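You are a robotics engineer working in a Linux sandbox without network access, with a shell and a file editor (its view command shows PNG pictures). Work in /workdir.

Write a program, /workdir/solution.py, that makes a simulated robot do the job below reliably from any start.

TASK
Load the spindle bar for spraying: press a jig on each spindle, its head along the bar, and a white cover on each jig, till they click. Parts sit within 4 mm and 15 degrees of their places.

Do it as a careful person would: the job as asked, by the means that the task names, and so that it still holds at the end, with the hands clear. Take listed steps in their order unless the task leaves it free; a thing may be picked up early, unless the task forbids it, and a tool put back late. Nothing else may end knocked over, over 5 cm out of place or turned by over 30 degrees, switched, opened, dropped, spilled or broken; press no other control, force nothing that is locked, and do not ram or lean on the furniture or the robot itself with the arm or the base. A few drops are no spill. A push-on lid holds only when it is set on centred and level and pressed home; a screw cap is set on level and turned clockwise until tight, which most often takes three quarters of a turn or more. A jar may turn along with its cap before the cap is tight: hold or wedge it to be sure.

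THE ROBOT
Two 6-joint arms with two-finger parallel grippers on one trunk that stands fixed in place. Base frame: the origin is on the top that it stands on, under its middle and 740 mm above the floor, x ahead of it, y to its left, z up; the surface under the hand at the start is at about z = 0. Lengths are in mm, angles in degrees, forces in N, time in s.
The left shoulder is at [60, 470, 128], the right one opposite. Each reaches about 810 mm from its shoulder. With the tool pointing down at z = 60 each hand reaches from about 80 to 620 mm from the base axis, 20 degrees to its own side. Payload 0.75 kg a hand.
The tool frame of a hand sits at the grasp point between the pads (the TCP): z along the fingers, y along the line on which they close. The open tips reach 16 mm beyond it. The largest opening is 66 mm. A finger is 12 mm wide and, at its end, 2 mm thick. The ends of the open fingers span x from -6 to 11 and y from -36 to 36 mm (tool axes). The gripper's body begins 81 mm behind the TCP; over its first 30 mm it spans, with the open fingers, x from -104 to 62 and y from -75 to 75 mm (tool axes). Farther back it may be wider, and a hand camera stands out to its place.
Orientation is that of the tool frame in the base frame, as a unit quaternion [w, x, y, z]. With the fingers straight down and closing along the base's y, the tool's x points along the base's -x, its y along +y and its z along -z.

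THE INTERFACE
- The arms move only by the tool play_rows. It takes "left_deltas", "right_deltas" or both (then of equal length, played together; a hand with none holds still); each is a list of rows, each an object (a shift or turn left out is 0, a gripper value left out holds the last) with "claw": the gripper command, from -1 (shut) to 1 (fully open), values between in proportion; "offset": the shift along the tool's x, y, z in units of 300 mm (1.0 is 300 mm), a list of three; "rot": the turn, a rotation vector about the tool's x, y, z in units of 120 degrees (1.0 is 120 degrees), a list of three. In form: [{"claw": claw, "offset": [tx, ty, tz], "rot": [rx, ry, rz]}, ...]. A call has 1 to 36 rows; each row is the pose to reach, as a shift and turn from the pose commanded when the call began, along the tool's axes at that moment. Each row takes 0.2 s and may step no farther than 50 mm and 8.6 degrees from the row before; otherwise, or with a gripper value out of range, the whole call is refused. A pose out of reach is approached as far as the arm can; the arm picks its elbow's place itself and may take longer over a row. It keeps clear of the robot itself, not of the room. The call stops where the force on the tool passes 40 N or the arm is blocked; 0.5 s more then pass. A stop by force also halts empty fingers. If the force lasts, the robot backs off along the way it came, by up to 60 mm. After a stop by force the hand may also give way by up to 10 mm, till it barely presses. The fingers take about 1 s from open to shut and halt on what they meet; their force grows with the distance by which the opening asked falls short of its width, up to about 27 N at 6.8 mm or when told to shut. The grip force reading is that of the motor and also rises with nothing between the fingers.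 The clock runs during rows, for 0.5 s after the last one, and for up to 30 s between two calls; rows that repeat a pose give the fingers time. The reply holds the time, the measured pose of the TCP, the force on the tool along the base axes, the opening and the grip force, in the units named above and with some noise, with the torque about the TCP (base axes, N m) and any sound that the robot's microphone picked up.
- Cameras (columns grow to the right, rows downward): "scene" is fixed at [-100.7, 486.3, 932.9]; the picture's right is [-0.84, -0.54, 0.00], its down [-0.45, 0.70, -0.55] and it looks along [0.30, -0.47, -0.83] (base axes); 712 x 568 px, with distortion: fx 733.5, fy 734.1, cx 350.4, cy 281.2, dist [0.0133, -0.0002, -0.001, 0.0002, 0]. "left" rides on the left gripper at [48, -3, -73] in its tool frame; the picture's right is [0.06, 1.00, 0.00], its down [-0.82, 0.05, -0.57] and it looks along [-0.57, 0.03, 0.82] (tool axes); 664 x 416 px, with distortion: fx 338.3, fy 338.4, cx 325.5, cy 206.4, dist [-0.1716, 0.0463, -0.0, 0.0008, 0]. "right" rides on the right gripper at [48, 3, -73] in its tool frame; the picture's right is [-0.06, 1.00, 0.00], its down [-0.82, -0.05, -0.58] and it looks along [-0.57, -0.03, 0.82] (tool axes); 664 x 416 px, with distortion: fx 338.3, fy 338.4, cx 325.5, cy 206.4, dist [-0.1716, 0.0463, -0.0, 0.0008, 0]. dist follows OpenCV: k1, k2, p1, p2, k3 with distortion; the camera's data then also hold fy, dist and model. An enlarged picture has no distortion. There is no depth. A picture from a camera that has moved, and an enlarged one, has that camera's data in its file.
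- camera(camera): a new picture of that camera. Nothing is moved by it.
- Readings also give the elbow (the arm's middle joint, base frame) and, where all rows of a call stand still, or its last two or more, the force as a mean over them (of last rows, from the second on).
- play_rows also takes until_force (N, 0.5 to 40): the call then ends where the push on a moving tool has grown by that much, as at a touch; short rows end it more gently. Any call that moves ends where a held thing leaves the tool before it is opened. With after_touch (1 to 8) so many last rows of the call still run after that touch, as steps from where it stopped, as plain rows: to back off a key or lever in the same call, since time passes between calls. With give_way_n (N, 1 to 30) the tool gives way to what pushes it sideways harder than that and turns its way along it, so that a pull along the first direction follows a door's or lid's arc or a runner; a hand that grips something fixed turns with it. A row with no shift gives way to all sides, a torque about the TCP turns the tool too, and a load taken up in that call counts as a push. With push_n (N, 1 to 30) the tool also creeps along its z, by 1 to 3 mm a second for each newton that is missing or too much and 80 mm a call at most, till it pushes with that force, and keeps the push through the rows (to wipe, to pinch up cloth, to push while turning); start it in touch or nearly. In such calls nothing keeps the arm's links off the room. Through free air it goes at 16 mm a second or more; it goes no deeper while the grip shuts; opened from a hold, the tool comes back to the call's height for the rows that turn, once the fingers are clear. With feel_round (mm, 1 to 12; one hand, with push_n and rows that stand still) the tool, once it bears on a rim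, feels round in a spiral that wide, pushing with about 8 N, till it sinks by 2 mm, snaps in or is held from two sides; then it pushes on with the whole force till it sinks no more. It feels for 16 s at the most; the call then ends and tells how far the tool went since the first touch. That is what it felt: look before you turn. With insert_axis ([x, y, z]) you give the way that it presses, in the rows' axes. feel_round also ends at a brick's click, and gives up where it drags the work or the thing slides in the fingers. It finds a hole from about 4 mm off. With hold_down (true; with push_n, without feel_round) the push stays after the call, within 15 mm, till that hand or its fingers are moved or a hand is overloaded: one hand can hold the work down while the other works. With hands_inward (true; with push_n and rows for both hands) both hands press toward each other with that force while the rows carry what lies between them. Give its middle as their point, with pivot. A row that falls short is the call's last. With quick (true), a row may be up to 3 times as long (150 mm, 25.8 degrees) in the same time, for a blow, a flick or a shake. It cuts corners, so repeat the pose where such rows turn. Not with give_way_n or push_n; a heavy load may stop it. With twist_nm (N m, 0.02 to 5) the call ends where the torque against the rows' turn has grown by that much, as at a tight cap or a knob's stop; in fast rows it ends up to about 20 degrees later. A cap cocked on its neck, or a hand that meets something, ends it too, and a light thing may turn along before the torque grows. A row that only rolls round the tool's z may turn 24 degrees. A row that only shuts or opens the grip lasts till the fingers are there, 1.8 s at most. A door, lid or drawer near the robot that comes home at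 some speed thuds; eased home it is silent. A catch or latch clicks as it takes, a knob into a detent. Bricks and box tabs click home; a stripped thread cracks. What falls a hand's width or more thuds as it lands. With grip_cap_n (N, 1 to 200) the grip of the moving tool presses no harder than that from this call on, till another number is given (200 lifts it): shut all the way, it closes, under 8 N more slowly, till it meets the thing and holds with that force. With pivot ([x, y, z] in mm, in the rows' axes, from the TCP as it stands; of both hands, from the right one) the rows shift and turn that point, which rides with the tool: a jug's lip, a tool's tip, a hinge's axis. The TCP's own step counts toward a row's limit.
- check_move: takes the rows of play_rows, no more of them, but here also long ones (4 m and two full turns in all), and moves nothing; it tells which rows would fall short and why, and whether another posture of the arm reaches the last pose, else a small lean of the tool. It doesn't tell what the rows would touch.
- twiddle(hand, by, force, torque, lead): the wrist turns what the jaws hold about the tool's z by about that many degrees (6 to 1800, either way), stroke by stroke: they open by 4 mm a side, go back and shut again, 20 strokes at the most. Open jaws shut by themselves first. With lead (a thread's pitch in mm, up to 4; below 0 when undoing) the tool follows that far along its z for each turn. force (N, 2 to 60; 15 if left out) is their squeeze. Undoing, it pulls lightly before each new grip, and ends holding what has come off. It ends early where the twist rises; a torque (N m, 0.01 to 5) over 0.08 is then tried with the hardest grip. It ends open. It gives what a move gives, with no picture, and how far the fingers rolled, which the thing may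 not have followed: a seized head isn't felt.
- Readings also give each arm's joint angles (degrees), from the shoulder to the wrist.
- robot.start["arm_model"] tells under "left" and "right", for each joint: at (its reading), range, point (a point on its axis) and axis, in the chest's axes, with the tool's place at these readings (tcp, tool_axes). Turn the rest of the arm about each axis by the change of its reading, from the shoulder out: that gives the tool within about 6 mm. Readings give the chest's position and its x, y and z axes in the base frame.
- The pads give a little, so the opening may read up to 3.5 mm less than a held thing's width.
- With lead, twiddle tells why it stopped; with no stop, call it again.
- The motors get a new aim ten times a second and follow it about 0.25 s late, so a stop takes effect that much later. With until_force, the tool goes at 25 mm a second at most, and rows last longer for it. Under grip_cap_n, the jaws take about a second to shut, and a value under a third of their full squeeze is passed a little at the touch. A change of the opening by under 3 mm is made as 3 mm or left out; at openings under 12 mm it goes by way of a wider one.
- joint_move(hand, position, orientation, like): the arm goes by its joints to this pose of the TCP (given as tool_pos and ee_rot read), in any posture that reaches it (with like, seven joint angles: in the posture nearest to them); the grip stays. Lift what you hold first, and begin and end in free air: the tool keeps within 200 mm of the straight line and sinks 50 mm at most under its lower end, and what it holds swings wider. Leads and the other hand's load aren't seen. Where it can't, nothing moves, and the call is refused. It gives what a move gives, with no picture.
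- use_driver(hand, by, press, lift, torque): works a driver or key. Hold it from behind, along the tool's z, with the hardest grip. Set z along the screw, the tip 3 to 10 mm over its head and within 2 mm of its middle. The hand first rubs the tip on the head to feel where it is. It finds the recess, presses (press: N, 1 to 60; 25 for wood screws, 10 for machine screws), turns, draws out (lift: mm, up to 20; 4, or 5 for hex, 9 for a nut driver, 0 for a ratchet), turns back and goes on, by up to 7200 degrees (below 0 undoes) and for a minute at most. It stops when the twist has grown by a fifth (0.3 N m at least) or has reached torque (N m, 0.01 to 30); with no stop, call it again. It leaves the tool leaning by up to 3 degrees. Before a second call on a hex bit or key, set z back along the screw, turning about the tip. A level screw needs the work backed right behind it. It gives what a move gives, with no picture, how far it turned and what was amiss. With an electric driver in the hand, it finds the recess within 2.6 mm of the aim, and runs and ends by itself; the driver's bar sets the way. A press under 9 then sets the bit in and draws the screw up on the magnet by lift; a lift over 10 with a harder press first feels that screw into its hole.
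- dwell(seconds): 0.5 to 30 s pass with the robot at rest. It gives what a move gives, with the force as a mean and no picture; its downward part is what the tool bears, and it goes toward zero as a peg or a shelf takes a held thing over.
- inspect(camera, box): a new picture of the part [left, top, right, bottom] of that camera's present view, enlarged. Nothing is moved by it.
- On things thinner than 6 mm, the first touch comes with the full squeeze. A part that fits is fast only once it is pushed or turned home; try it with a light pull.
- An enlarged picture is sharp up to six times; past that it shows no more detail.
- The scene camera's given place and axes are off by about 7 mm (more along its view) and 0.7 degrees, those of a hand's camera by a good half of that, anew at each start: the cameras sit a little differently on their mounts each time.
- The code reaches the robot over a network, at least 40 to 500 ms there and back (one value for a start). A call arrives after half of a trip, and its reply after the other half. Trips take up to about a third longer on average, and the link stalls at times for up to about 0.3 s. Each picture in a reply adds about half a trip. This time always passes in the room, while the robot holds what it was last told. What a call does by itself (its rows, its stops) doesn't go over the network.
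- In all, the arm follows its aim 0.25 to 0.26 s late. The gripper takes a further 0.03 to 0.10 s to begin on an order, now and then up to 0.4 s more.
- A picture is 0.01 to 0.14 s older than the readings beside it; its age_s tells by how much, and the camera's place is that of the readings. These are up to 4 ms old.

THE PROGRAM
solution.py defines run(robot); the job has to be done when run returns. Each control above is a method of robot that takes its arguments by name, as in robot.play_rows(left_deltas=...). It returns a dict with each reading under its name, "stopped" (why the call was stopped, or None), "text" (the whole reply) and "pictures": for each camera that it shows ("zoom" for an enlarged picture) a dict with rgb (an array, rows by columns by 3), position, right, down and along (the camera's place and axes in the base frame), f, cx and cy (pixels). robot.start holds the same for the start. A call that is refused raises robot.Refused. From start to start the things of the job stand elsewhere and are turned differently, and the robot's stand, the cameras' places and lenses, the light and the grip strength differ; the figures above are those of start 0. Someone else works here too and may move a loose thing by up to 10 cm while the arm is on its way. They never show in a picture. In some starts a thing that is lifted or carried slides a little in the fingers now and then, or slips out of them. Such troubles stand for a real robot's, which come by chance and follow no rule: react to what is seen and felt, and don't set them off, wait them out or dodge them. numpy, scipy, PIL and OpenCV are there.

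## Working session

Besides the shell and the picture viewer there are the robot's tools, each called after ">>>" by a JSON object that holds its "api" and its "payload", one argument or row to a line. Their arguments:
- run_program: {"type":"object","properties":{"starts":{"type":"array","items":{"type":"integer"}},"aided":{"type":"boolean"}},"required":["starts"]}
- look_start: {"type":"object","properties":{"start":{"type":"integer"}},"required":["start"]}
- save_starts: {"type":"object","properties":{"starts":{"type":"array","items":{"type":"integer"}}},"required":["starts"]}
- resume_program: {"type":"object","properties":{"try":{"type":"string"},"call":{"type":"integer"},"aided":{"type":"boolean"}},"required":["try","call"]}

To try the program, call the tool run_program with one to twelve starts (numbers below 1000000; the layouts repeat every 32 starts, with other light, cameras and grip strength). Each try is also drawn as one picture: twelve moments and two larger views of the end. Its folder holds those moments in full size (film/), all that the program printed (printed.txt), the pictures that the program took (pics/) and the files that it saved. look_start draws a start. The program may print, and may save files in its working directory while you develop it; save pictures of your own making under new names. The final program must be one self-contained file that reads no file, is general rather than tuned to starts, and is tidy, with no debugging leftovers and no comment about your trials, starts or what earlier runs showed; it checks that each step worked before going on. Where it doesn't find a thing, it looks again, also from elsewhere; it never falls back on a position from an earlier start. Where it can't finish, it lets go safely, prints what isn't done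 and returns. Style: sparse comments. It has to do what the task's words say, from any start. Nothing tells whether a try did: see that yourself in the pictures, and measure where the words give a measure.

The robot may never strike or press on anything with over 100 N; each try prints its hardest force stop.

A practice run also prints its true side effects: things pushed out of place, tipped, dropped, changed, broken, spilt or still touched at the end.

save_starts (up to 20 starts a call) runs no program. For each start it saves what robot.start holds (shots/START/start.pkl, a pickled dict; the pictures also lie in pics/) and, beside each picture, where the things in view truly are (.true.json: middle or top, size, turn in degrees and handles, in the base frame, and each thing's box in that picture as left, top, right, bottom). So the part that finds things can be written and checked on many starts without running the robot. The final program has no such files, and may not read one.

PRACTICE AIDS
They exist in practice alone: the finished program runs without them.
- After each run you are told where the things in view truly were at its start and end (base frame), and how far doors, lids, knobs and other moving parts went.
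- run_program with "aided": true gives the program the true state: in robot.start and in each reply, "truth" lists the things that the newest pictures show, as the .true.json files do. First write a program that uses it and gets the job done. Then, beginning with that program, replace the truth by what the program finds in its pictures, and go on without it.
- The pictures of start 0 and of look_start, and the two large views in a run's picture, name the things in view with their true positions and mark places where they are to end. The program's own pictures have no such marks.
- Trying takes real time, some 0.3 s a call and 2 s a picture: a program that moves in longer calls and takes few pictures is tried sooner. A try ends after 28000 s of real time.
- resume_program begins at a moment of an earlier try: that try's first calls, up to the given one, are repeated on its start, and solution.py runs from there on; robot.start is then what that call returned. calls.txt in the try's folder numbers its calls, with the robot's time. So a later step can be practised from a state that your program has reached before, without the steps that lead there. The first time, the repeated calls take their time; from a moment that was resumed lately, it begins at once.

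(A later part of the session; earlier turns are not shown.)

View /workdir/runs/027_start68/film.png

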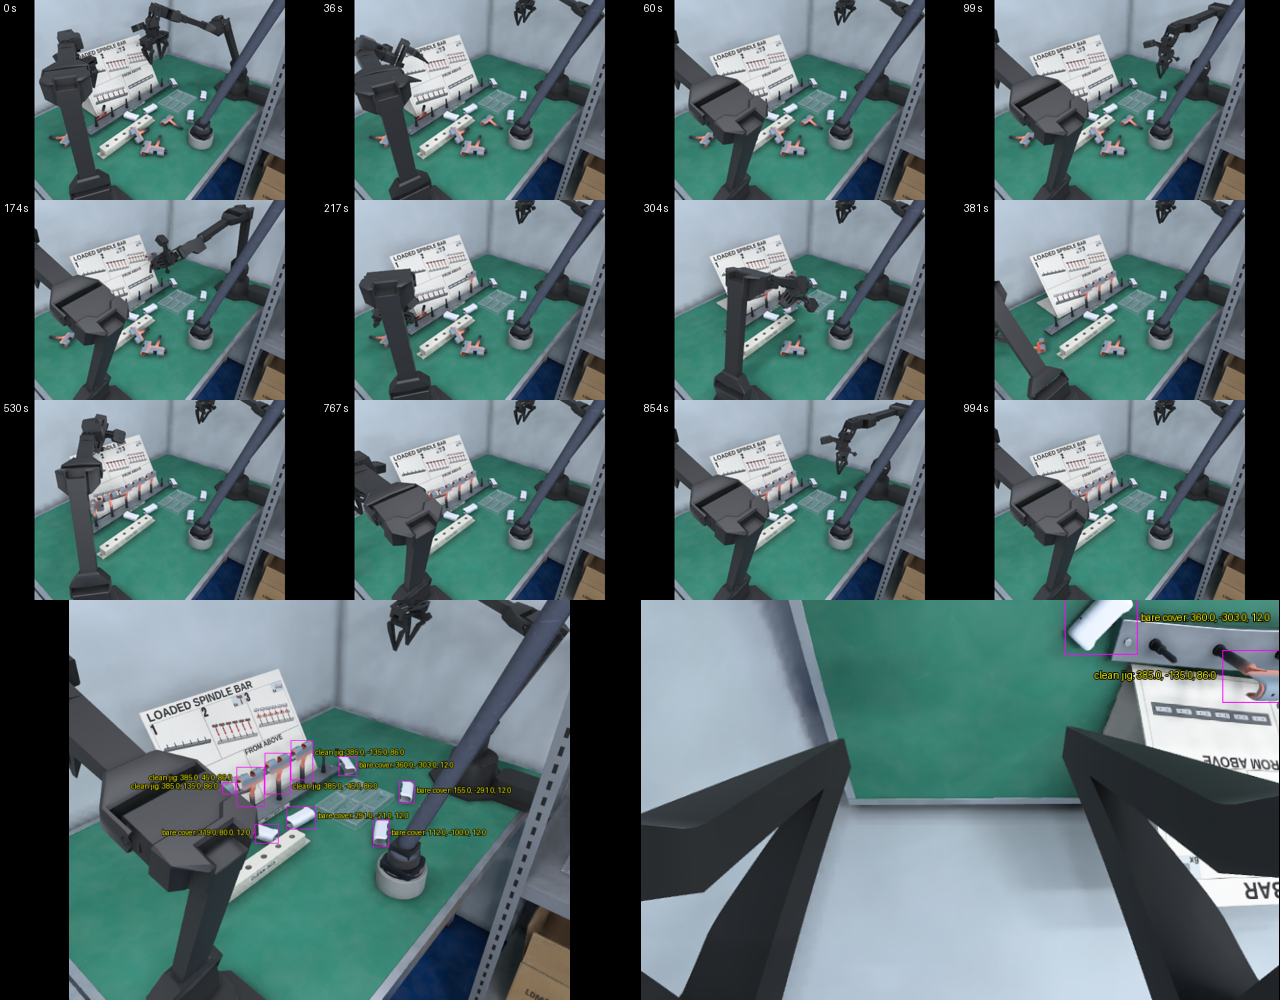

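```bash
cd /workdir && wc -l src/*.py && cat src/h_job.py
```

```text
   144 src/a_geom.py
   162 src/b_shapes.py
   150 src/c_view.py
   294 src/d_fit.py
   234 src/e_scene.py
   259 src/f_arm.py
   328 src/g_plan.py
   391 src/h_job.py
  1962 total


# ---------------------------------------------------------------- the job

JIG.entry, COVER.entry = PIN_TOP - SEAT_HEIGHT, 100 + 15.8 - COVER_HEIGHT     # where, over its place, a part first meets
# Ways in which a part may turn and slide between the pads.
SLIPS = np.array([pose(spin(1, turn) @ spin(0, roll), (slide, 0, 10)) @ shift(0, 0, -10)
                  for turn, roll in [(0, 0), (0, -15), (0, 15)] + [(sign * turn, 0) for turn in range(15, 91, 15) for sign in (-1, 1)]
                  for slide in (0, -8, 8)])
# Offsets to try, along the bar and toward its front. A part that sits up is pushed to the back, so the front comes first.
TRIES = np.array([(0, 0.7), (0, 2.5), (2.5, 1.5), (-2.5, 1.5), (0, -1), (0, 4.5), (4, 3.5), (-4, 3.5), (3, -1.5), (-3, -1.5)])


class Lost(Trouble):
    """Things aren't where they were seen."""


class Job:
    def __init__(self, robot):
        self.scene = Scene()
        self.arms = [Arm(robot, side, self.scene) for side in SIDES]
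        self.random = np.random.default_rng(0)
        self.in_doubt = True        # whether things may lie otherwise than the scene has them
        self.touched = False        # whether anything has been handled since the last survey

    def tour(self, scatter):
        """Pictures of the whole table."""
        views = []
        for arm in self.arms:
            arm.park()
        for arm in self.arms:
            for q in SURVEY:
                q = np.clip(q + self.random.normal(0, scatter * np.array([5, 2, 3, 5, 4, 12])), *EASY_LIMITS.T)
                with contextlib.suppress(NoWay):
                    arm.travel(q if arm.side == "left" else q * MIRROR, 66, needed=False)
                    views.append(arm.look())
            arm.park()
            views.append(arm.look())
        return views

    def survey(self):
        first = self.scene.bar is None
        views = self.tour(0 if first else 1)
        if first:
            calibrate([arm.model for arm in self.arms], views)
        self.scene.read(views)
        if first:
            level = self.scene.level()
            for arm in self.arms:
                arm.model.level = level
                arm.model.set_errors(arm.model.errors)
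        for part in self.scene.loose:
            part.lay()
        self.in_doubt = self.touched = False
        log('SURVEY', len(views), ' '.join(f"{p.shape.name[0]}{p.centre.round().astype(int).tolist() if p.pin is None else p.pin}{p.score:.2f}" for p in self.scene.parts))  #dev

    def examine(self, move, opening):
        """Looks at the part from aside and from the way in. Returns whether the move still fits it."""
        arm, part = move.arm, move.part
        T = part.pose @ move.grasp.pose
        views = []
        rolls = sorted((-90, 90, -55, 55), key=lambda roll: abs(arm.model.solve(T)[5] - roll) - 3 * abs(roll))
        for back, roll in itertools.product((STANDOFF + 35, STANDOFF + 10), rolls):
            with contextlib.suppress(NoWay):
                arm.travel(arm.model.solve(T @ pose(spin(2, roll), (0, 0, -back))), 66, needed=False)
                views.append(arm.look())
                break
        arm.travel(arm.model.solve(T @ shift(0, 0, -STANDOFF)), opening)
        views.append(arm.look())
        both = refit(part.shape, part.pose, views)[0]
        # The last view shares its errors with the grasp, so it has the last word.
        found, score = fit(part.shape, both, views[-1:], CLOSE, (4, 2.5))
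        moved = part.shape.displacement(part.pose, found)
        log(' examine', len(views), diff(part.pose, both), diff(both, found), round(score, 2)); [shot(v, [(part.shape, T)], tag='pre') for v, T in zip(views[::-1], (found, both))]  #dev
        if score < (SURE if moved < 8 else PLAIN):
            raise Lost(f"a {part.shape.name} isn't where it was")
        part.pose, part.score = found, max(score, part.score)
        return moved < 8

    def approach(self, arm, T):
        """Brings the fingertips exactly to T; they may just touch something there."""
        self.touched = True
        arm.reach(T, until_force=25)
        arm.settle(T)
        if arm.bears:
            log('  bears', diff(T, arm.tool), arm.force)  #dev
            if norm(apply(arm.tool, FINGER_TIP) - apply(T, FINGER_TIP)) > 3:
                raise Trouble("the fingers have met something")
            arm.reach(raised(arm.tool, 0.5), learn=False)

    def straddle(self, move):
        """Lines the open fingers up just before the part, then goes in."""
        x, _, z = (apply(inv(move.grasp.pose), move.part.shape.points) - FINGER_TIP).T
        for back in (np.clip(3 - z[np.abs(x) < 8].min(), 10, 30), 0):
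            self.approach(move.arm, move.part.pose @ move.grasp.pose @ shift(0, 0, -back))

    def pick_up(self, move):
        arm, part = move.arm, move.part
        self.straddle(move)
        T = part.pose @ move.grasp.pose; before = diff(T, arm.tool), arm.force  #dev
        arm.grip(0)
        log(' grasp', *before, 'opening', arm.opening, move.grasp.width, diff(T, arm.tool), arm.force)  #dev
        if abs(arm.opening - move.grasp.width) > 4:
            raise Lost(f"the fingers didn't close on a {part.shape.name} as planned")
        arm.held = part, inv(arm.tool) @ part.pose
        arm.leave()
        self.check_hold(arm)

    def nudge(self, move):
        arm, part = move.arm, move.part
        self.straddle(move)
        arm.grip(move.grasp.centred.width + 1)
        log(' nudged', diff(part.pose @ move.grasp.pose, arm.tool), arm.force, arm.opening)  #dev
        part.pose, part.moves = arm.tool @ inv(move.grasp.centred.pose), part.moves + 1
        part.lay()
        arm.back_out()

    def check_hold(self, arm):
        """Finds the held part in a new picture, which it returns."""
        part, in_hand = arm.held
        view = arm.look()
        if arm.opening < 5:
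            raise Lost(f"a {part.shape.name} has left the fingers")
        found, score = fit(part.shape, view.tool @ in_hand, [view], CLOSE)
        first = score  #dev
        if score < PLAIN:
            other, other_score = best_fit(part.shape, view.tool @ SLIPS @ in_hand, [view])
            if other_score > score + 0.12:
                found, score = other, other_score
        log(' in hand', diff(view.tool @ in_hand, found), round(first, 2), round(score, 2), arm.opening); shot(view, [(part.shape, found)], tag='held')  #dev
        if score > LIKELY:
            arm.held = part, inv(view.tool) @ found
        if score < SURE:
            raise Trouble(f"it isn't clear how a {part.shape.name} lies in the fingers")
        return view

    def deliver(self, arm, move=None):
        """Brings the held part to its goal, which is chosen anew if the part lies otherwise in the hand than planned."""
        part = arm.held[0]

        def as_planned():
            return move is not None and part.shape.displacement(arm.held[1], inv(move.grasp.pose)) < 7

        for _ in range(4):
            if not as_planned():
                part.pose = arm.tool @ arm.held[1]
                move = next_move(self.scene, self.arms)
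                if move.part is None:
                    return self.set_aside(arm)
                log(' REPLAN', move.pin if move.rest is None else (move.rest[:2, 3], move.goal[2, :3]), round(move.cost, 1))  #dev
            arm.travel(arm.model.solve(raised(move.goal, LIFT + 5) @ inv(arm.held[1])))
            self.check_hold(arm)
            if as_planned():
                break
        if move.pin is None:
            self.put_down(move)
        else:
            self.mount(move)

    def put_down(self, move):
        arm, part = move.arm, move.part
        # Where the hand would meet the table, it is turned as planned and the part a little otherwise.
        poses = blend(move.goal @ inv(arm.held[1]), move.goal @ inv(move.grasp.pose), np.linspace(0, 1, 6))
        heights = apply(poses @ arm.held[1], part.shape.points)[..., 2].min(1)
        poses[:, 2, 3] += heights[0] - heights
        drops = np.maximum(0, 1 - table_clearance(poses, arm.opening))
        best = np.argmin(drops + np.linspace(0, 1.5, 6) - 5 * np.minimum(0, room(arm.model.solve(poses))))
        T = raised(poses[best], drops[best])
        for up in (10, 0):
            arm.reach(raised(T, up))
            arm.settle(raised(T, up), tries=2)
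        log(' down', diff(T, arm.tool), arm.force, round(table_clearance(arm.tool, arm.opening), 1), round(apply(arm.tool @ arm.held[1], part.shape.points)[:, 2].min(), 1))  #dev
        arm.held, part.pose, part.moves = None, move.rest, part.moves + 1
        width = arm.opening
        # The fingers part in steps, so that a tipped part sinks back on the lower one.
        for wider in (7, 16, 26) if abs(T[2, 1]) > 0.4 or gap(move.goal, move.rest)[1] > 5 else (WIDE,):
            arm.grip(width + wider)
            if table_clearance(T, width + wider) < 0.5:
                arm.reach(raised(T, 0.5 - table_clearance(T, width + wider)), learn=False)
        arm.leave()

    def aim(self, move):
        """The goal as a picture from right above it shows it."""
        arm = move.arm
        view = self.check_hold(arm)
        if move.part.shape is COVER:
            return move.goal
        view.hide(apply(view.tool @ arm.held[1], JIG.points[JIG.points[:, 2] < 40]))
        T = self.scene.bar @ shift(PINS[move.pin], 0, 0)
        found, score = fit(SPINDLE, T, [view], (0.1, 0.1, 0.1, 1.5, 1.5, 0.5), (4, 2.5))
        log(' target', diff(T, found)[:3], round(score, 2))  #dev
        return shift((found - T)[:3, 3] * [1, 1, 0] * (score > 0.5)) @ move.goal

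    def thread(self, move):
        """Lowers the held part over what it goes on; where it sits up on that or slides off it, it tries round about."""
        arm, entry, bar = move.arm, move.part.shape.entry, self.scene.bar
        for along, forth in TRIES:
            arm.reach(raised(move.goal, entry + 10) @ inv(arm.held[1]))
            goal = shift(bar[:3, :2] @ [along, -forth * np.sign(bar[0, 1])]) @ self.aim(move)
            T = goal @ inv(arm.held[1])
            arm.reach(raised(T, entry + 5))
            arm.settle(raised(T, entry + 5), point=arm.held[1][:3, 3])
            state(arm, goal, 'above')  #dev
            for height in (entry + 1, entry - 3, entry - 11):
                arm.reach(raised(T, height), learn=height > entry)
            state(arm, goal, 'in')  #dev
            x, y, z = (arm.tool @ arm.held[1] - goal)[:3, 3]
            if z < entry - 6.5 and (move.part.shape is COVER or np.hypot(x, y) < 3.2):
                return T
        arm.reach(raised(T, LIFT))
        raise Trouble(f"a {move.part.shape.name} doesn't go on")

    @staticmethod
    def push(arm, point, most):
        """Pushes straight down on a point, harder and harder, till it clicks."""
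        command, start = arm.command, arm.tool[2, 3]
        for force in range(4, most + 1, 4):
            if arm.clicked or arm.force[2] > most - 2 or arm.tool[2, 3] < start - 9:
                break
            if arm.play([command + arm.lead_for(-force * UP, point)] * 3):
                break
            log('   F', force, arm.force, round(arm.tool[2, 3] - start, 1))  #dev
        arm.anchor()

    def mount(self, move):
        arm, part = move.arm, move.part
        T = self.thread(move)
        arm.heard -= {"snap", "click"}
        for height in (10, 3, 0):
            if arm.glide(raised(T, height), learn=False):
                break
        state(arm, move.goal, 'down')  #dev
        self.push(arm, (arm.tool @ arm.held[1])[:3, 3], 32)
        state(arm, move.goal, 'pushed')  #dev
        opening = crowding(arm.tool, arm.opening, self.scene.cloud(part), False)[1]
        arm.held, part.pose, part.pin = None, move.goal, move.pin
        part.home, part.pressed, part.was_home = arm.clicked, False, False
        arm.grip(opening + 2)
        arm.reach(arm.tool @ shift(0, 0, -STANDOFF), learn=False)
        self.check_seat(arm, part)

    def check_seat(self, arm, part):
        """A part is home if it has clicked, or if it had before and is still just in its place."""
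        view = arm.look()
        found, score = best_fit(part.shape, [part.pose @ shift(x, 0, 0) for x in (0, -6, 6)], [view], (3, 3, 20, 2, 2, 6))
        log(' seat', arm.clicked, diff(part.pose, found), round(score, 2)); shot(view, [(part.shape, found)], tag='after')  #dev
        miss = part.shape.displacement(part.pose, found) if score > SURE else np.inf
        part.home = arm.clicked or (part.was_home and miss < 4)
        if not part.home and miss > 9:
            raise Lost(f"a {part.shape.name} isn't on as it should be")
        if part.shape is JIG and score > PLAIN:
            self.scene.note_turn(part, found)

    def press_home(self, part):
        """Presses on a part's crown with the fingertips."""
        part.pressed = True
        crown = apply(part.pose, [0, 0, part.shape.high[2]])
        yaw = rotvec(self.scene.bar[:3, :3])[2]
        poses, cloud = pressing(crown, (yaw - 90, yaw + 90), range(-40, 41, 10)), self.scene.cloud(part)
        costs = np.array([strain(arm, poses) + angle_between(poses[:, :3, 2], -UP) / 20 for arm in self.arms])
        index, _ = cheapest(costs, lambda _, k: crowding(poses[k], 22, cloud)[0], 40)
        if index is None:
            raise NoWay(f"no way to press a {part.shape.name}")
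        arm, T = self.use(self.arms[index[0]]), poses[index[1]]
        log('PRESS', arm.side, part.shape.name, part.pin, gname(inv(part.pose) @ T))  #dev
        arm.travel(arm.model.solve(raised(T, 40)), 32)
        self.approach(arm, raised(T, 10))
        arm.heard -= {"snap", "click"}
        arm.glide(T, learn=False)
        self.push(arm, crown, 32)
        part.home = arm.clicked
        arm.reach(raised(T, 40), learn=False)
        self.check_seat(arm, part)

    def use(self, arm):
        for other in self.arms:
            if other is not arm:
                other.park()
        return arm

    def carry_out(self, move):
        arm, part = self.use(move.arm), move.part
        T = part.pose @ move.grasp.pose
        opening = crowding(T, move.grasp.width, self.scene.cloud(part))[1]
        log('MOVE', arm.side, part.shape.name, part.centre, move.pin if move.rest is None else (move.rest[:2, 3], 'NUDGE' if move.goal is None else move.goal[2, :3]), round(move.cost, 1), gname(move.grasp.pose), opening, arm.reply['clock'])  #dev
        try:
            if self.examine(move, opening):
                (self.nudge if move.goal is None else self.pick_up)(move)
        except Trouble:
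            self.scene.failed.append(T)
            raise
        if arm.held:
            self.deliver(arm, move)

    def set_aside(self, arm):
        """Puts the held part down on free table, whichever way up it is."""
        part, in_hand = arm.held
        cloud = self.scene.cloud(part)
        leans = pose(spin(1, range(135, 226, 15)))
        leans[:, 2, 3] = 1.5 - np.minimum(apply(leans @ in_hand, part.shape.points)[..., 2].min(1), table_clearance(leans, arm.opening + WIDE))
        poses = (SPOTS[:, None] @ leans).reshape(-1, 4, 4)
        space = cKDTree(cloud[:, :2]).query(apply(poses @ in_hand, part.shape.centre)[:, :2], distance_upper_bound=100)[0]
        costs = strain(arm, poses) + poses[:, 2, 3] / 10 - np.minimum(space, 100) / 5
        index, _ = cheapest(costs, lambda k: crowding(poses[k], arm.opening, cloud, False)[0], 300)
        if index is None:
            raise NoWay(f"no room to put a {part.shape.name} down")
        log('ASIDE', poses[index][:3, 3], poses[index][:3, 2])  #dev
        arm.travel(arm.model.solve(raised(poses[index], LIFT)))
        arm.glide(poses[index], learn=False, until_force=12)
        part.pose, arm.held, self.in_doubt = arm.tool @ in_hand, None, True
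        arm.back_out()

    def listen(self, arm):
        """A thud tells that something has fallen, a pop that something near the hand has come off."""
        if "pop" in arm.heard:
            for part in self.scene.mounted:
                if norm(part.centre - arm.tool[:3, 3]) < 250 and part is self.scene.topmost(part.pin):
                    part.home, part.pressed, part.was_home = False, False, part.home or part.was_home
        self.in_doubt |= bool(arm.heard & {"pop", "thud"})
        arm.heard.clear()

    def step(self):
        """Does the next thing. Returns whether there was one."""
        for arm in self.arms:
            self.listen(arm)
            if arm.held:
                self.deliver(arm)
                return True
        if self.in_doubt:
            self.survey()
        for part in self.scene.mounted:
            if not part.home and part is self.scene.topmost(part.pin):
                if not part.pressed:
                    self.press_home(part)
                    return True
                part.pin = None     # it won't click as it sits, so it is put on anew
        move = next_move(self.scene, self.arms)
        if move.part is not None:
            self.carry_out(move)
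        return move.part is not None

    def free_hands(self, keep):
        """Takes the hands out into free air. What they hold is put down unless they keep it."""
        for arm in self.arms:
            if arm.held:
                arm.grip(0)
                if arm.opening < 5:
                    arm.held, self.in_doubt = None, True
            with contextlib.suppress(Trouble):
                arm.back_out()
            if arm.held and not keep:
                with contextlib.suppress(Trouble):
                    self.set_aside(arm)

    def missing(self):
        """What isn't done."""
        done = {(part.shape, part.pin) for part in self.scene.mounted if part.home or self.scene.topmost(part.pin).home}
        return [f"{shape.name} on spindle {pin + 1}" for pin in range(6) for shape in (JIG, COVER) if (shape, pin) not in done]

    def work(self):
        troubles = idle = 0     # since the last step that worked
        for _ in range(120):
            try:
                if self.step():
                    troubles = idle = 0
                    continue
                idle += 1
                if idle > 3 or not (self.touched or self.missing()):
                    return
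                self.in_doubt = True
            except Trouble as trouble:
                print("Trouble:", trouble)
                log('TROUBLE', type(trouble).__name__, trouble)  #dev
                troubles += 1
                if troubles > 9:
                    return
                self.in_doubt |= not isinstance(trouble, NoWay) or troubles % 3 == 0
                self.free_hands(keep=troubles % 3 > 0)


def run(robot):
    job = Job(robot)
    try:
        job.work()
    finally:
        job.free_hands(keep=False)
        for arm in job.arms:
            with contextlib.suppress(Trouble):
                arm.park()
    missing = job.missing()
    print("Not done: " + ", ".join(missing) if missing else "All six jigs and covers are home.")
```

```bash
cd /workdir && cat src/e_scene.py
```

```text
# ---------------------------------------------------------------- the scene

def body(stand, shoulder):
    sheets = [lathe(stand)] + [lathe(shoulder, *SHOULDER[side][:2]) for side in SIDES]
    return np.vstack([refine(sheet, 9).reshape(-1, 3) for sheet in sheets])


BODY = body([(50, 0), (50, 60), (35, 110), (30, 420), (0, 420)], [(105, 0), (105, 22), (72, 22), (72, 90), (60, 170), (0, 170)])
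# The robot keeps its hands at some distance from its own body.
KEEP_OUT = body([(58, 0), (58, 55), (40, 110), (33, 420), (0, 420)],
                [(130, 0), (128, 35), (112, 75), (85, 110), (66, 150), (60, 170), (0, 170)])
WALLS = refine(box_sides((-105, 800), (-630, 630), (0, 560))[:, [2, 3, 0, 1]], 18).reshape(-1, 3)
WORK_LOW, WORK_HIGH = (-15, -520, -9), (600, 560, 108)
HALF_TURNS = pose(spin(2, [0, 180]))


class Part:
    def __init__(self, shape, T, score, pin=None):
        self.shape, self.pose = shape, T
        self.score = score      # how well that pose fits the pictures
        self.pin = pin          # the spindle that it is on
        self.home = False       # whether it has clicked there
        self.pressed = False    # whether it has been pressed on once more
        self.was_home = False   # whether it had clicked before something came loose
        self.moves = 0          # how often it has been put down

    @property
    def centre(self):
        return apply(self.pose, self.shape.centre)

    @property
    def points(self):
        return apply(self.pose, self.shape.points)

    def lay(self):
        """Puts a pose that is nearly at rest on the table exactly there, and no pose below it."""
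        flat = flatten(self.shape, self.pose)[0]
        flat = raised(flat, nearest_rest(self.shape, flat)[2, 3] - flat[2, 3])
        if np.abs(apply(flat, self.shape.points) - self.points).max() < 3.5 and apply(flat, self.shape.centre)[2] > self.centre[2] - 2:
            self.pose = flat
        self.pose = raised(self.pose, max(0, -self.points[:, 2].min()))

    def seen_at(self, T, score):
        """A mounted part that is seen to sit askew or proud counts as loose again."""
        self.score = score
        if score > SURE and min(self.shape.displacement(place, T) for place in self.pose @ HALF_TURNS) > 9:
            self.pose, self.pin, self.home = T, None, False


class Scene:
    def __init__(self):
        self.bar = self.rack = self.tray = self.leaflet = None
        self.parts = []
        self.failed = []        # tool poses at which a grasp went wrong

    def of(self, shape):
        return [part for part in self.parts if part.shape is shape]

    @property
    def loose(self):
        return [part for part in self.parts if part.pin is None]

    @property
    def mounted(self):
        return [part for part in self.parts if part.pin is not None]

    def on_pin(self, shape, pin):
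        return next((part for part in self.of(shape) if part.pin == pin), None)

    def topmost(self, pin):
        return self.on_pin(COVER, pin) or self.on_pin(JIG, pin)

    def place(self, shape, pin):
        """The pose of a jig or cover that is home on this spindle."""
        jig = self.on_pin(JIG, pin)
        seat = jig.pose if jig else self.bar @ shift(PINS[pin], 0, SEAT_HEIGHT)
        return seat if shape is JIG else seat @ shift(0, 0, COVER_HEIGHT)

    def open_pins(self, shape):
        return [pin for pin in range(6) if not self.on_pin(shape, pin)]

    def jigs_to_come(self):
        return np.vstack([np.zeros((0, 3))] + [apply(self.place(JIG, pin), JIG.points) for pin in self.open_pins(JIG)]).astype(np.float32)

    def cloud(self, *without, robot=KEEP_OUT):
        """Surface points of all that a hand must keep clear of, apart from the table."""
        points = [robot, WALLS] + [part.points for part in self.parts if part not in without]
        if self.bar is not None:
            tent = (LEAFLET.points - LEAFLET.centre) * [1.04, 1.03, 1.02] + LEAFLET.centre
            points += [apply(self.bar, BAR.points), apply(self.rack, RACK.points), apply(self.tray, TRAY.points), apply(self.leaflet, tent)]
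        return np.vstack(points).astype(np.float32)

    def behind_bar(self, points):
        return apply(inv(self.bar), points)[..., 1] * np.sign(self.bar[0, 1])

    def find_fixtures(self, volume, views):
        self.rack = best_fit(RACK, [find_fixture(RACK, volume, WHITE, 30, (-1, 0, 1))], views, UPRIGHT, 12)[0]
        bar, score = best_fit(BAR, [find_fixture(BAR, volume, GREY, 16, (-1, 0, 1))], views, UPRIGHT, 12)
        if self.bar is None:
            self.bar = bar
        elif BAR.displacement(self.bar, bar) > 5 and score > best_fit(BAR, [self.bar], views, np.full(6, 0.2), 12)[1] + 0.1:
            for part in self.parts:
                part.pose = bar @ inv(self.bar) @ part.pose
            self.bar = bar
        T = find_fixture(TRAY, volume, PALE, 7, where=lambda points: (self.behind_bar(points) < -60) & (np.abs(points[:, 1]) < 400))
        self.tray = fit_tray(T, views)
        T = find_fixture(LEAFLET, volume, WHITE, 3, (0,), YAWS[YAWS[:, 0, 1] < -0.8], lambda points: self.behind_bar(points) > 20)
        self.leaflet = best_fit(LEAFLET, [T @ shift(0, y, 0) for y in (0, 7, 14)], views, UPRIGHT, 14)[0]

    def check_spindle(self, pin, views):
        """Looks for a jig and a cover on a spindle, whether they were put there or fell onto it."""
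        seats = self.place(JIG, pin) @ HALF_TURNS
        jig, jig_score = best_fit(JIG, seats, views)
        cover, cover_score = best_fit(COVER, [raised(seats[0], COVER_HEIGHT + up) for up in (0, 12, 24)], views)
        log('  spindle', pin, diff(seats[0], jig), round(jig_score, 2), diff(self.place(COVER, pin), cover), round(cover_score, 2))  #dev
        seat = seats[gap(seats, jig)[1].argmin()]
        if cover_score > jig_score:
            jig, jig_score = self.place(JIG, pin) if self.on_pin(JIG, pin) else seat, cover_score
        else:
            cover_score = 0.0
        for shape, place, T, score in ((JIG, seat, jig, jig_score), (COVER, self.place(COVER, pin), cover, cover_score)):
            if score > SURE and not self.on_pin(shape, pin):
                self.parts.append(Part(shape, place, score, pin))
            if self.on_pin(shape, pin):
                self.on_pin(shape, pin).seen_at(T, score)
        if jig_score > SURE and not cover_score and self.on_pin(JIG, pin):
            self.note_turn(self.on_pin(JIG, pin), jig)

    def note_turn(self, jig, T):
        """Keeps how a mounted jig is seen to be turned, for its cover; turned too far, it counts as loose again."""
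        seen, kept = (np.degrees(np.arctan(np.divide(*(x @ self.bar[:3, :2])[::-1]))) for x in (T[:3, 0], jig.pose[:3, 0]))
        if abs(seen - kept) > 4:
            log('  TURN', jig.pin, round(kept, 1), round(seen, 1))  #dev
            jig.pose = jig.pose @ pose(spin(2, seen - kept))
        if abs(seen) > 12.5:
            jig.pin, jig.home = None, False

    def find_loose_parts(self, volume, views):
        """Makes up six of each kind; a mounted part that wasn't seen gives way to one that is found elsewhere."""
        doubted = [part for part in self.parts if part.score < LIKELY]
        self.parts = [part for part in self.parts if part not in doubted]
        volume.erase(ORANGE, lambda points: self.in_leaflet(points, -0.3))
        volume.erase(WHITE, lambda points: self.in_leaflet(points, 0.5) | self.in_rack(points) | (points[:, 2] > 75))
        for part, colour in itertools.product(self.parts, (ORANGE, WHITE)):
            volume.erase(colour, lambda points: part.shape.distance(apply(inv(part.pose), points)) < 13)
        for shape in (JIG, COVER):
            wanted = max(0, 6 - len(self.of(shape)))
            found = find_parts(shape, volume, views, wanted, self.can_rest)
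            if shape is COVER and sum(score > PLAIN for _, score in found) < wanted:
                self.whiten(volume, [apply(T, COVER.points) for T, score in found if score > PLAIN])
                found = find_parts(shape, volume, views, wanted, self.can_rest, found)
            rivals = [Part(shape, *one) for one in found] + [part for part in doubted if part.shape is shape and part.score > 0.27]
            self.parts += sorted(rivals, key=lambda part: -(SURE if part.home else part.score))[:wanted]

    def can_rest(self, shape, T):
        """Whether a loose part could stay at T; a jig may lie on others that aren't known yet."""
        lowest = apply(T, shape.points)[:, 2].min()
        return lowest < 8 or (lowest < 38 and (shape is JIG or shape.distance(apply(inv(T), self.cloud(robot=BODY))).min() < 5))

    def whiten(self, volume, covers):
        """A cover in shadow, or with its inside up, isn't white: counts all unknown things on the table as white."""
        cloud = np.vstack([self.cloud(robot=BODY), *covers])
        cloud = cloud[(cloud[:, 2] < 60) & (np.abs(apply(inv(self.tray), cloud) - TRAY.centre) > TRAY.high + [1, 1, -5]).any(1)]
        things = cKDTree(cloud[:, :2])
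        volume.colours[WHITE] = sum(volume.colours[colour] for colour in (GREY, DARK, WHITE))
        volume.erase(WHITE, lambda points: (np.abs(points[:, 2] - 15) > 14) | (points[:, 0] > 560) | self.in_leaflet(points, 0.5))
        volume.erase(WHITE, lambda points: things.query(points[:, :2], distance_upper_bound=7)[0] < 7)

    def read(self, views):
        """Finds the fixtures and all parts."""
        volume = Volume(views, WORK_LOW, WORK_HIGH)
        self.parts = self.mounted
        self.find_fixtures(volume, views)
        for pin in range(6):
            self.check_spindle(pin, views)
        self.find_loose_parts(volume, views)

    def in_leaflet(self, points, slope):
        x, y, z = apply(inv(self.leaflet), points).T
        return (np.abs(x) < 212 + np.maximum(0, slope * z - 0.5 * y)) & (y < 4 + slope * z)

    def in_rack(self, points):
        x, y, z = apply(inv(self.rack), points).T
        return (np.abs(x) < np.where(z < 15, 158, 139)) & (np.abs(y) < 24) & (z < 48)

    def level(self):
        """Moves everything so that the table is at z = 0, and returns that move."""
        feet = [apply(self.bar, [x, 0, 0]) for x in (-200, 0, 200)] + [apply(self.rack, [x, 0, 0]) for x in (-100, 100)]
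        lying = [part.points for part in self.parts if abs(part.pose[2, 2]) < 0.12 and abs(part.pose[2, 0]) < 0.08]
        feet = np.array(feet + [[*points.mean(0)[:2], points[:, 2].min()] for points in lying])
        A, plane = np.c_[feet[:, :2], np.ones(len(feet))], np.array([0, 0, self.bar[2, 3]])
        for tolerance in (4, 2, 1, 1):
            weight = 1 / (1 + ((A @ plane - feet[:, 2]) / tolerance) ** 2) ** 2
            plane = np.linalg.solve(A.T @ (A * weight[:, None]) + np.diag([1e4, 1e4, 0]), A.T @ (weight * feet[:, 2]))
        move = pose(rot(np.degrees([-plane[1], plane[0], 0])), [0, 0, -plane[2]])
        self.bar, self.rack, self.tray, self.leaflet = move @ [self.bar, self.rack, self.tray, self.leaflet]
        for part in self.parts:
            part.pose = move @ part.pose
        return move


def table_clearance(poses, opening):
    """Height of the hand's lowest point; the gripper's body counts as 6 mm larger."""
    corners = hand_corners(opening)
    heights = poses[..., 2, :3] @ corners.T + poses[..., 2, 3:]
    return (heights - 6 * (corners[:, 2] < -60)).min(-1)


def distances(T, opening, cloud, held=None):
    """Distance of each point from the hand at T, or from a held (shape, pose in the hand)."""
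    local = apply(inv(T), cloud)
    least = np.minimum(finger_distance(local, opening), body_distance(local) - 5)
    return least if held is None else np.minimum(least, held[0].distance(apply(inv(held[1]), local)))


def clearance(T, opening, cloud, held=None, limit=15.0):
    """The least of these distances, up to the limit."""
    local = (cloud - T[:3, 3].astype(np.float32)) @ T[:3, :3].astype(np.float32)
    x, y, z = local.T
    least = limit
    near = local[(np.abs(x) < 28 + limit) & (np.abs(y) < opening / 2 + 26 + limit) & (z < 16 + limit) & (z > -73 - limit)]
    if len(near):
        least = min(least, finger_distance(near, opening).min())
    near = local[(z < limit - 64) & (z > -260) & (np.abs(y) < 81 + limit) & (np.abs(x + 22) < 91 + limit)]
    if len(near):
        least = min(least, body_distance(near).min() - 5)
    if held is not None:
        shape, in_hand = held
        near = local[(np.abs(local - apply(in_hand, shape.centre).astype(np.float32)) < shape.radius + limit).all(1)]
        if len(near):
            least = min(least, shape.distance(apply(inv(in_hand), near)).min())
    return float(least)
```

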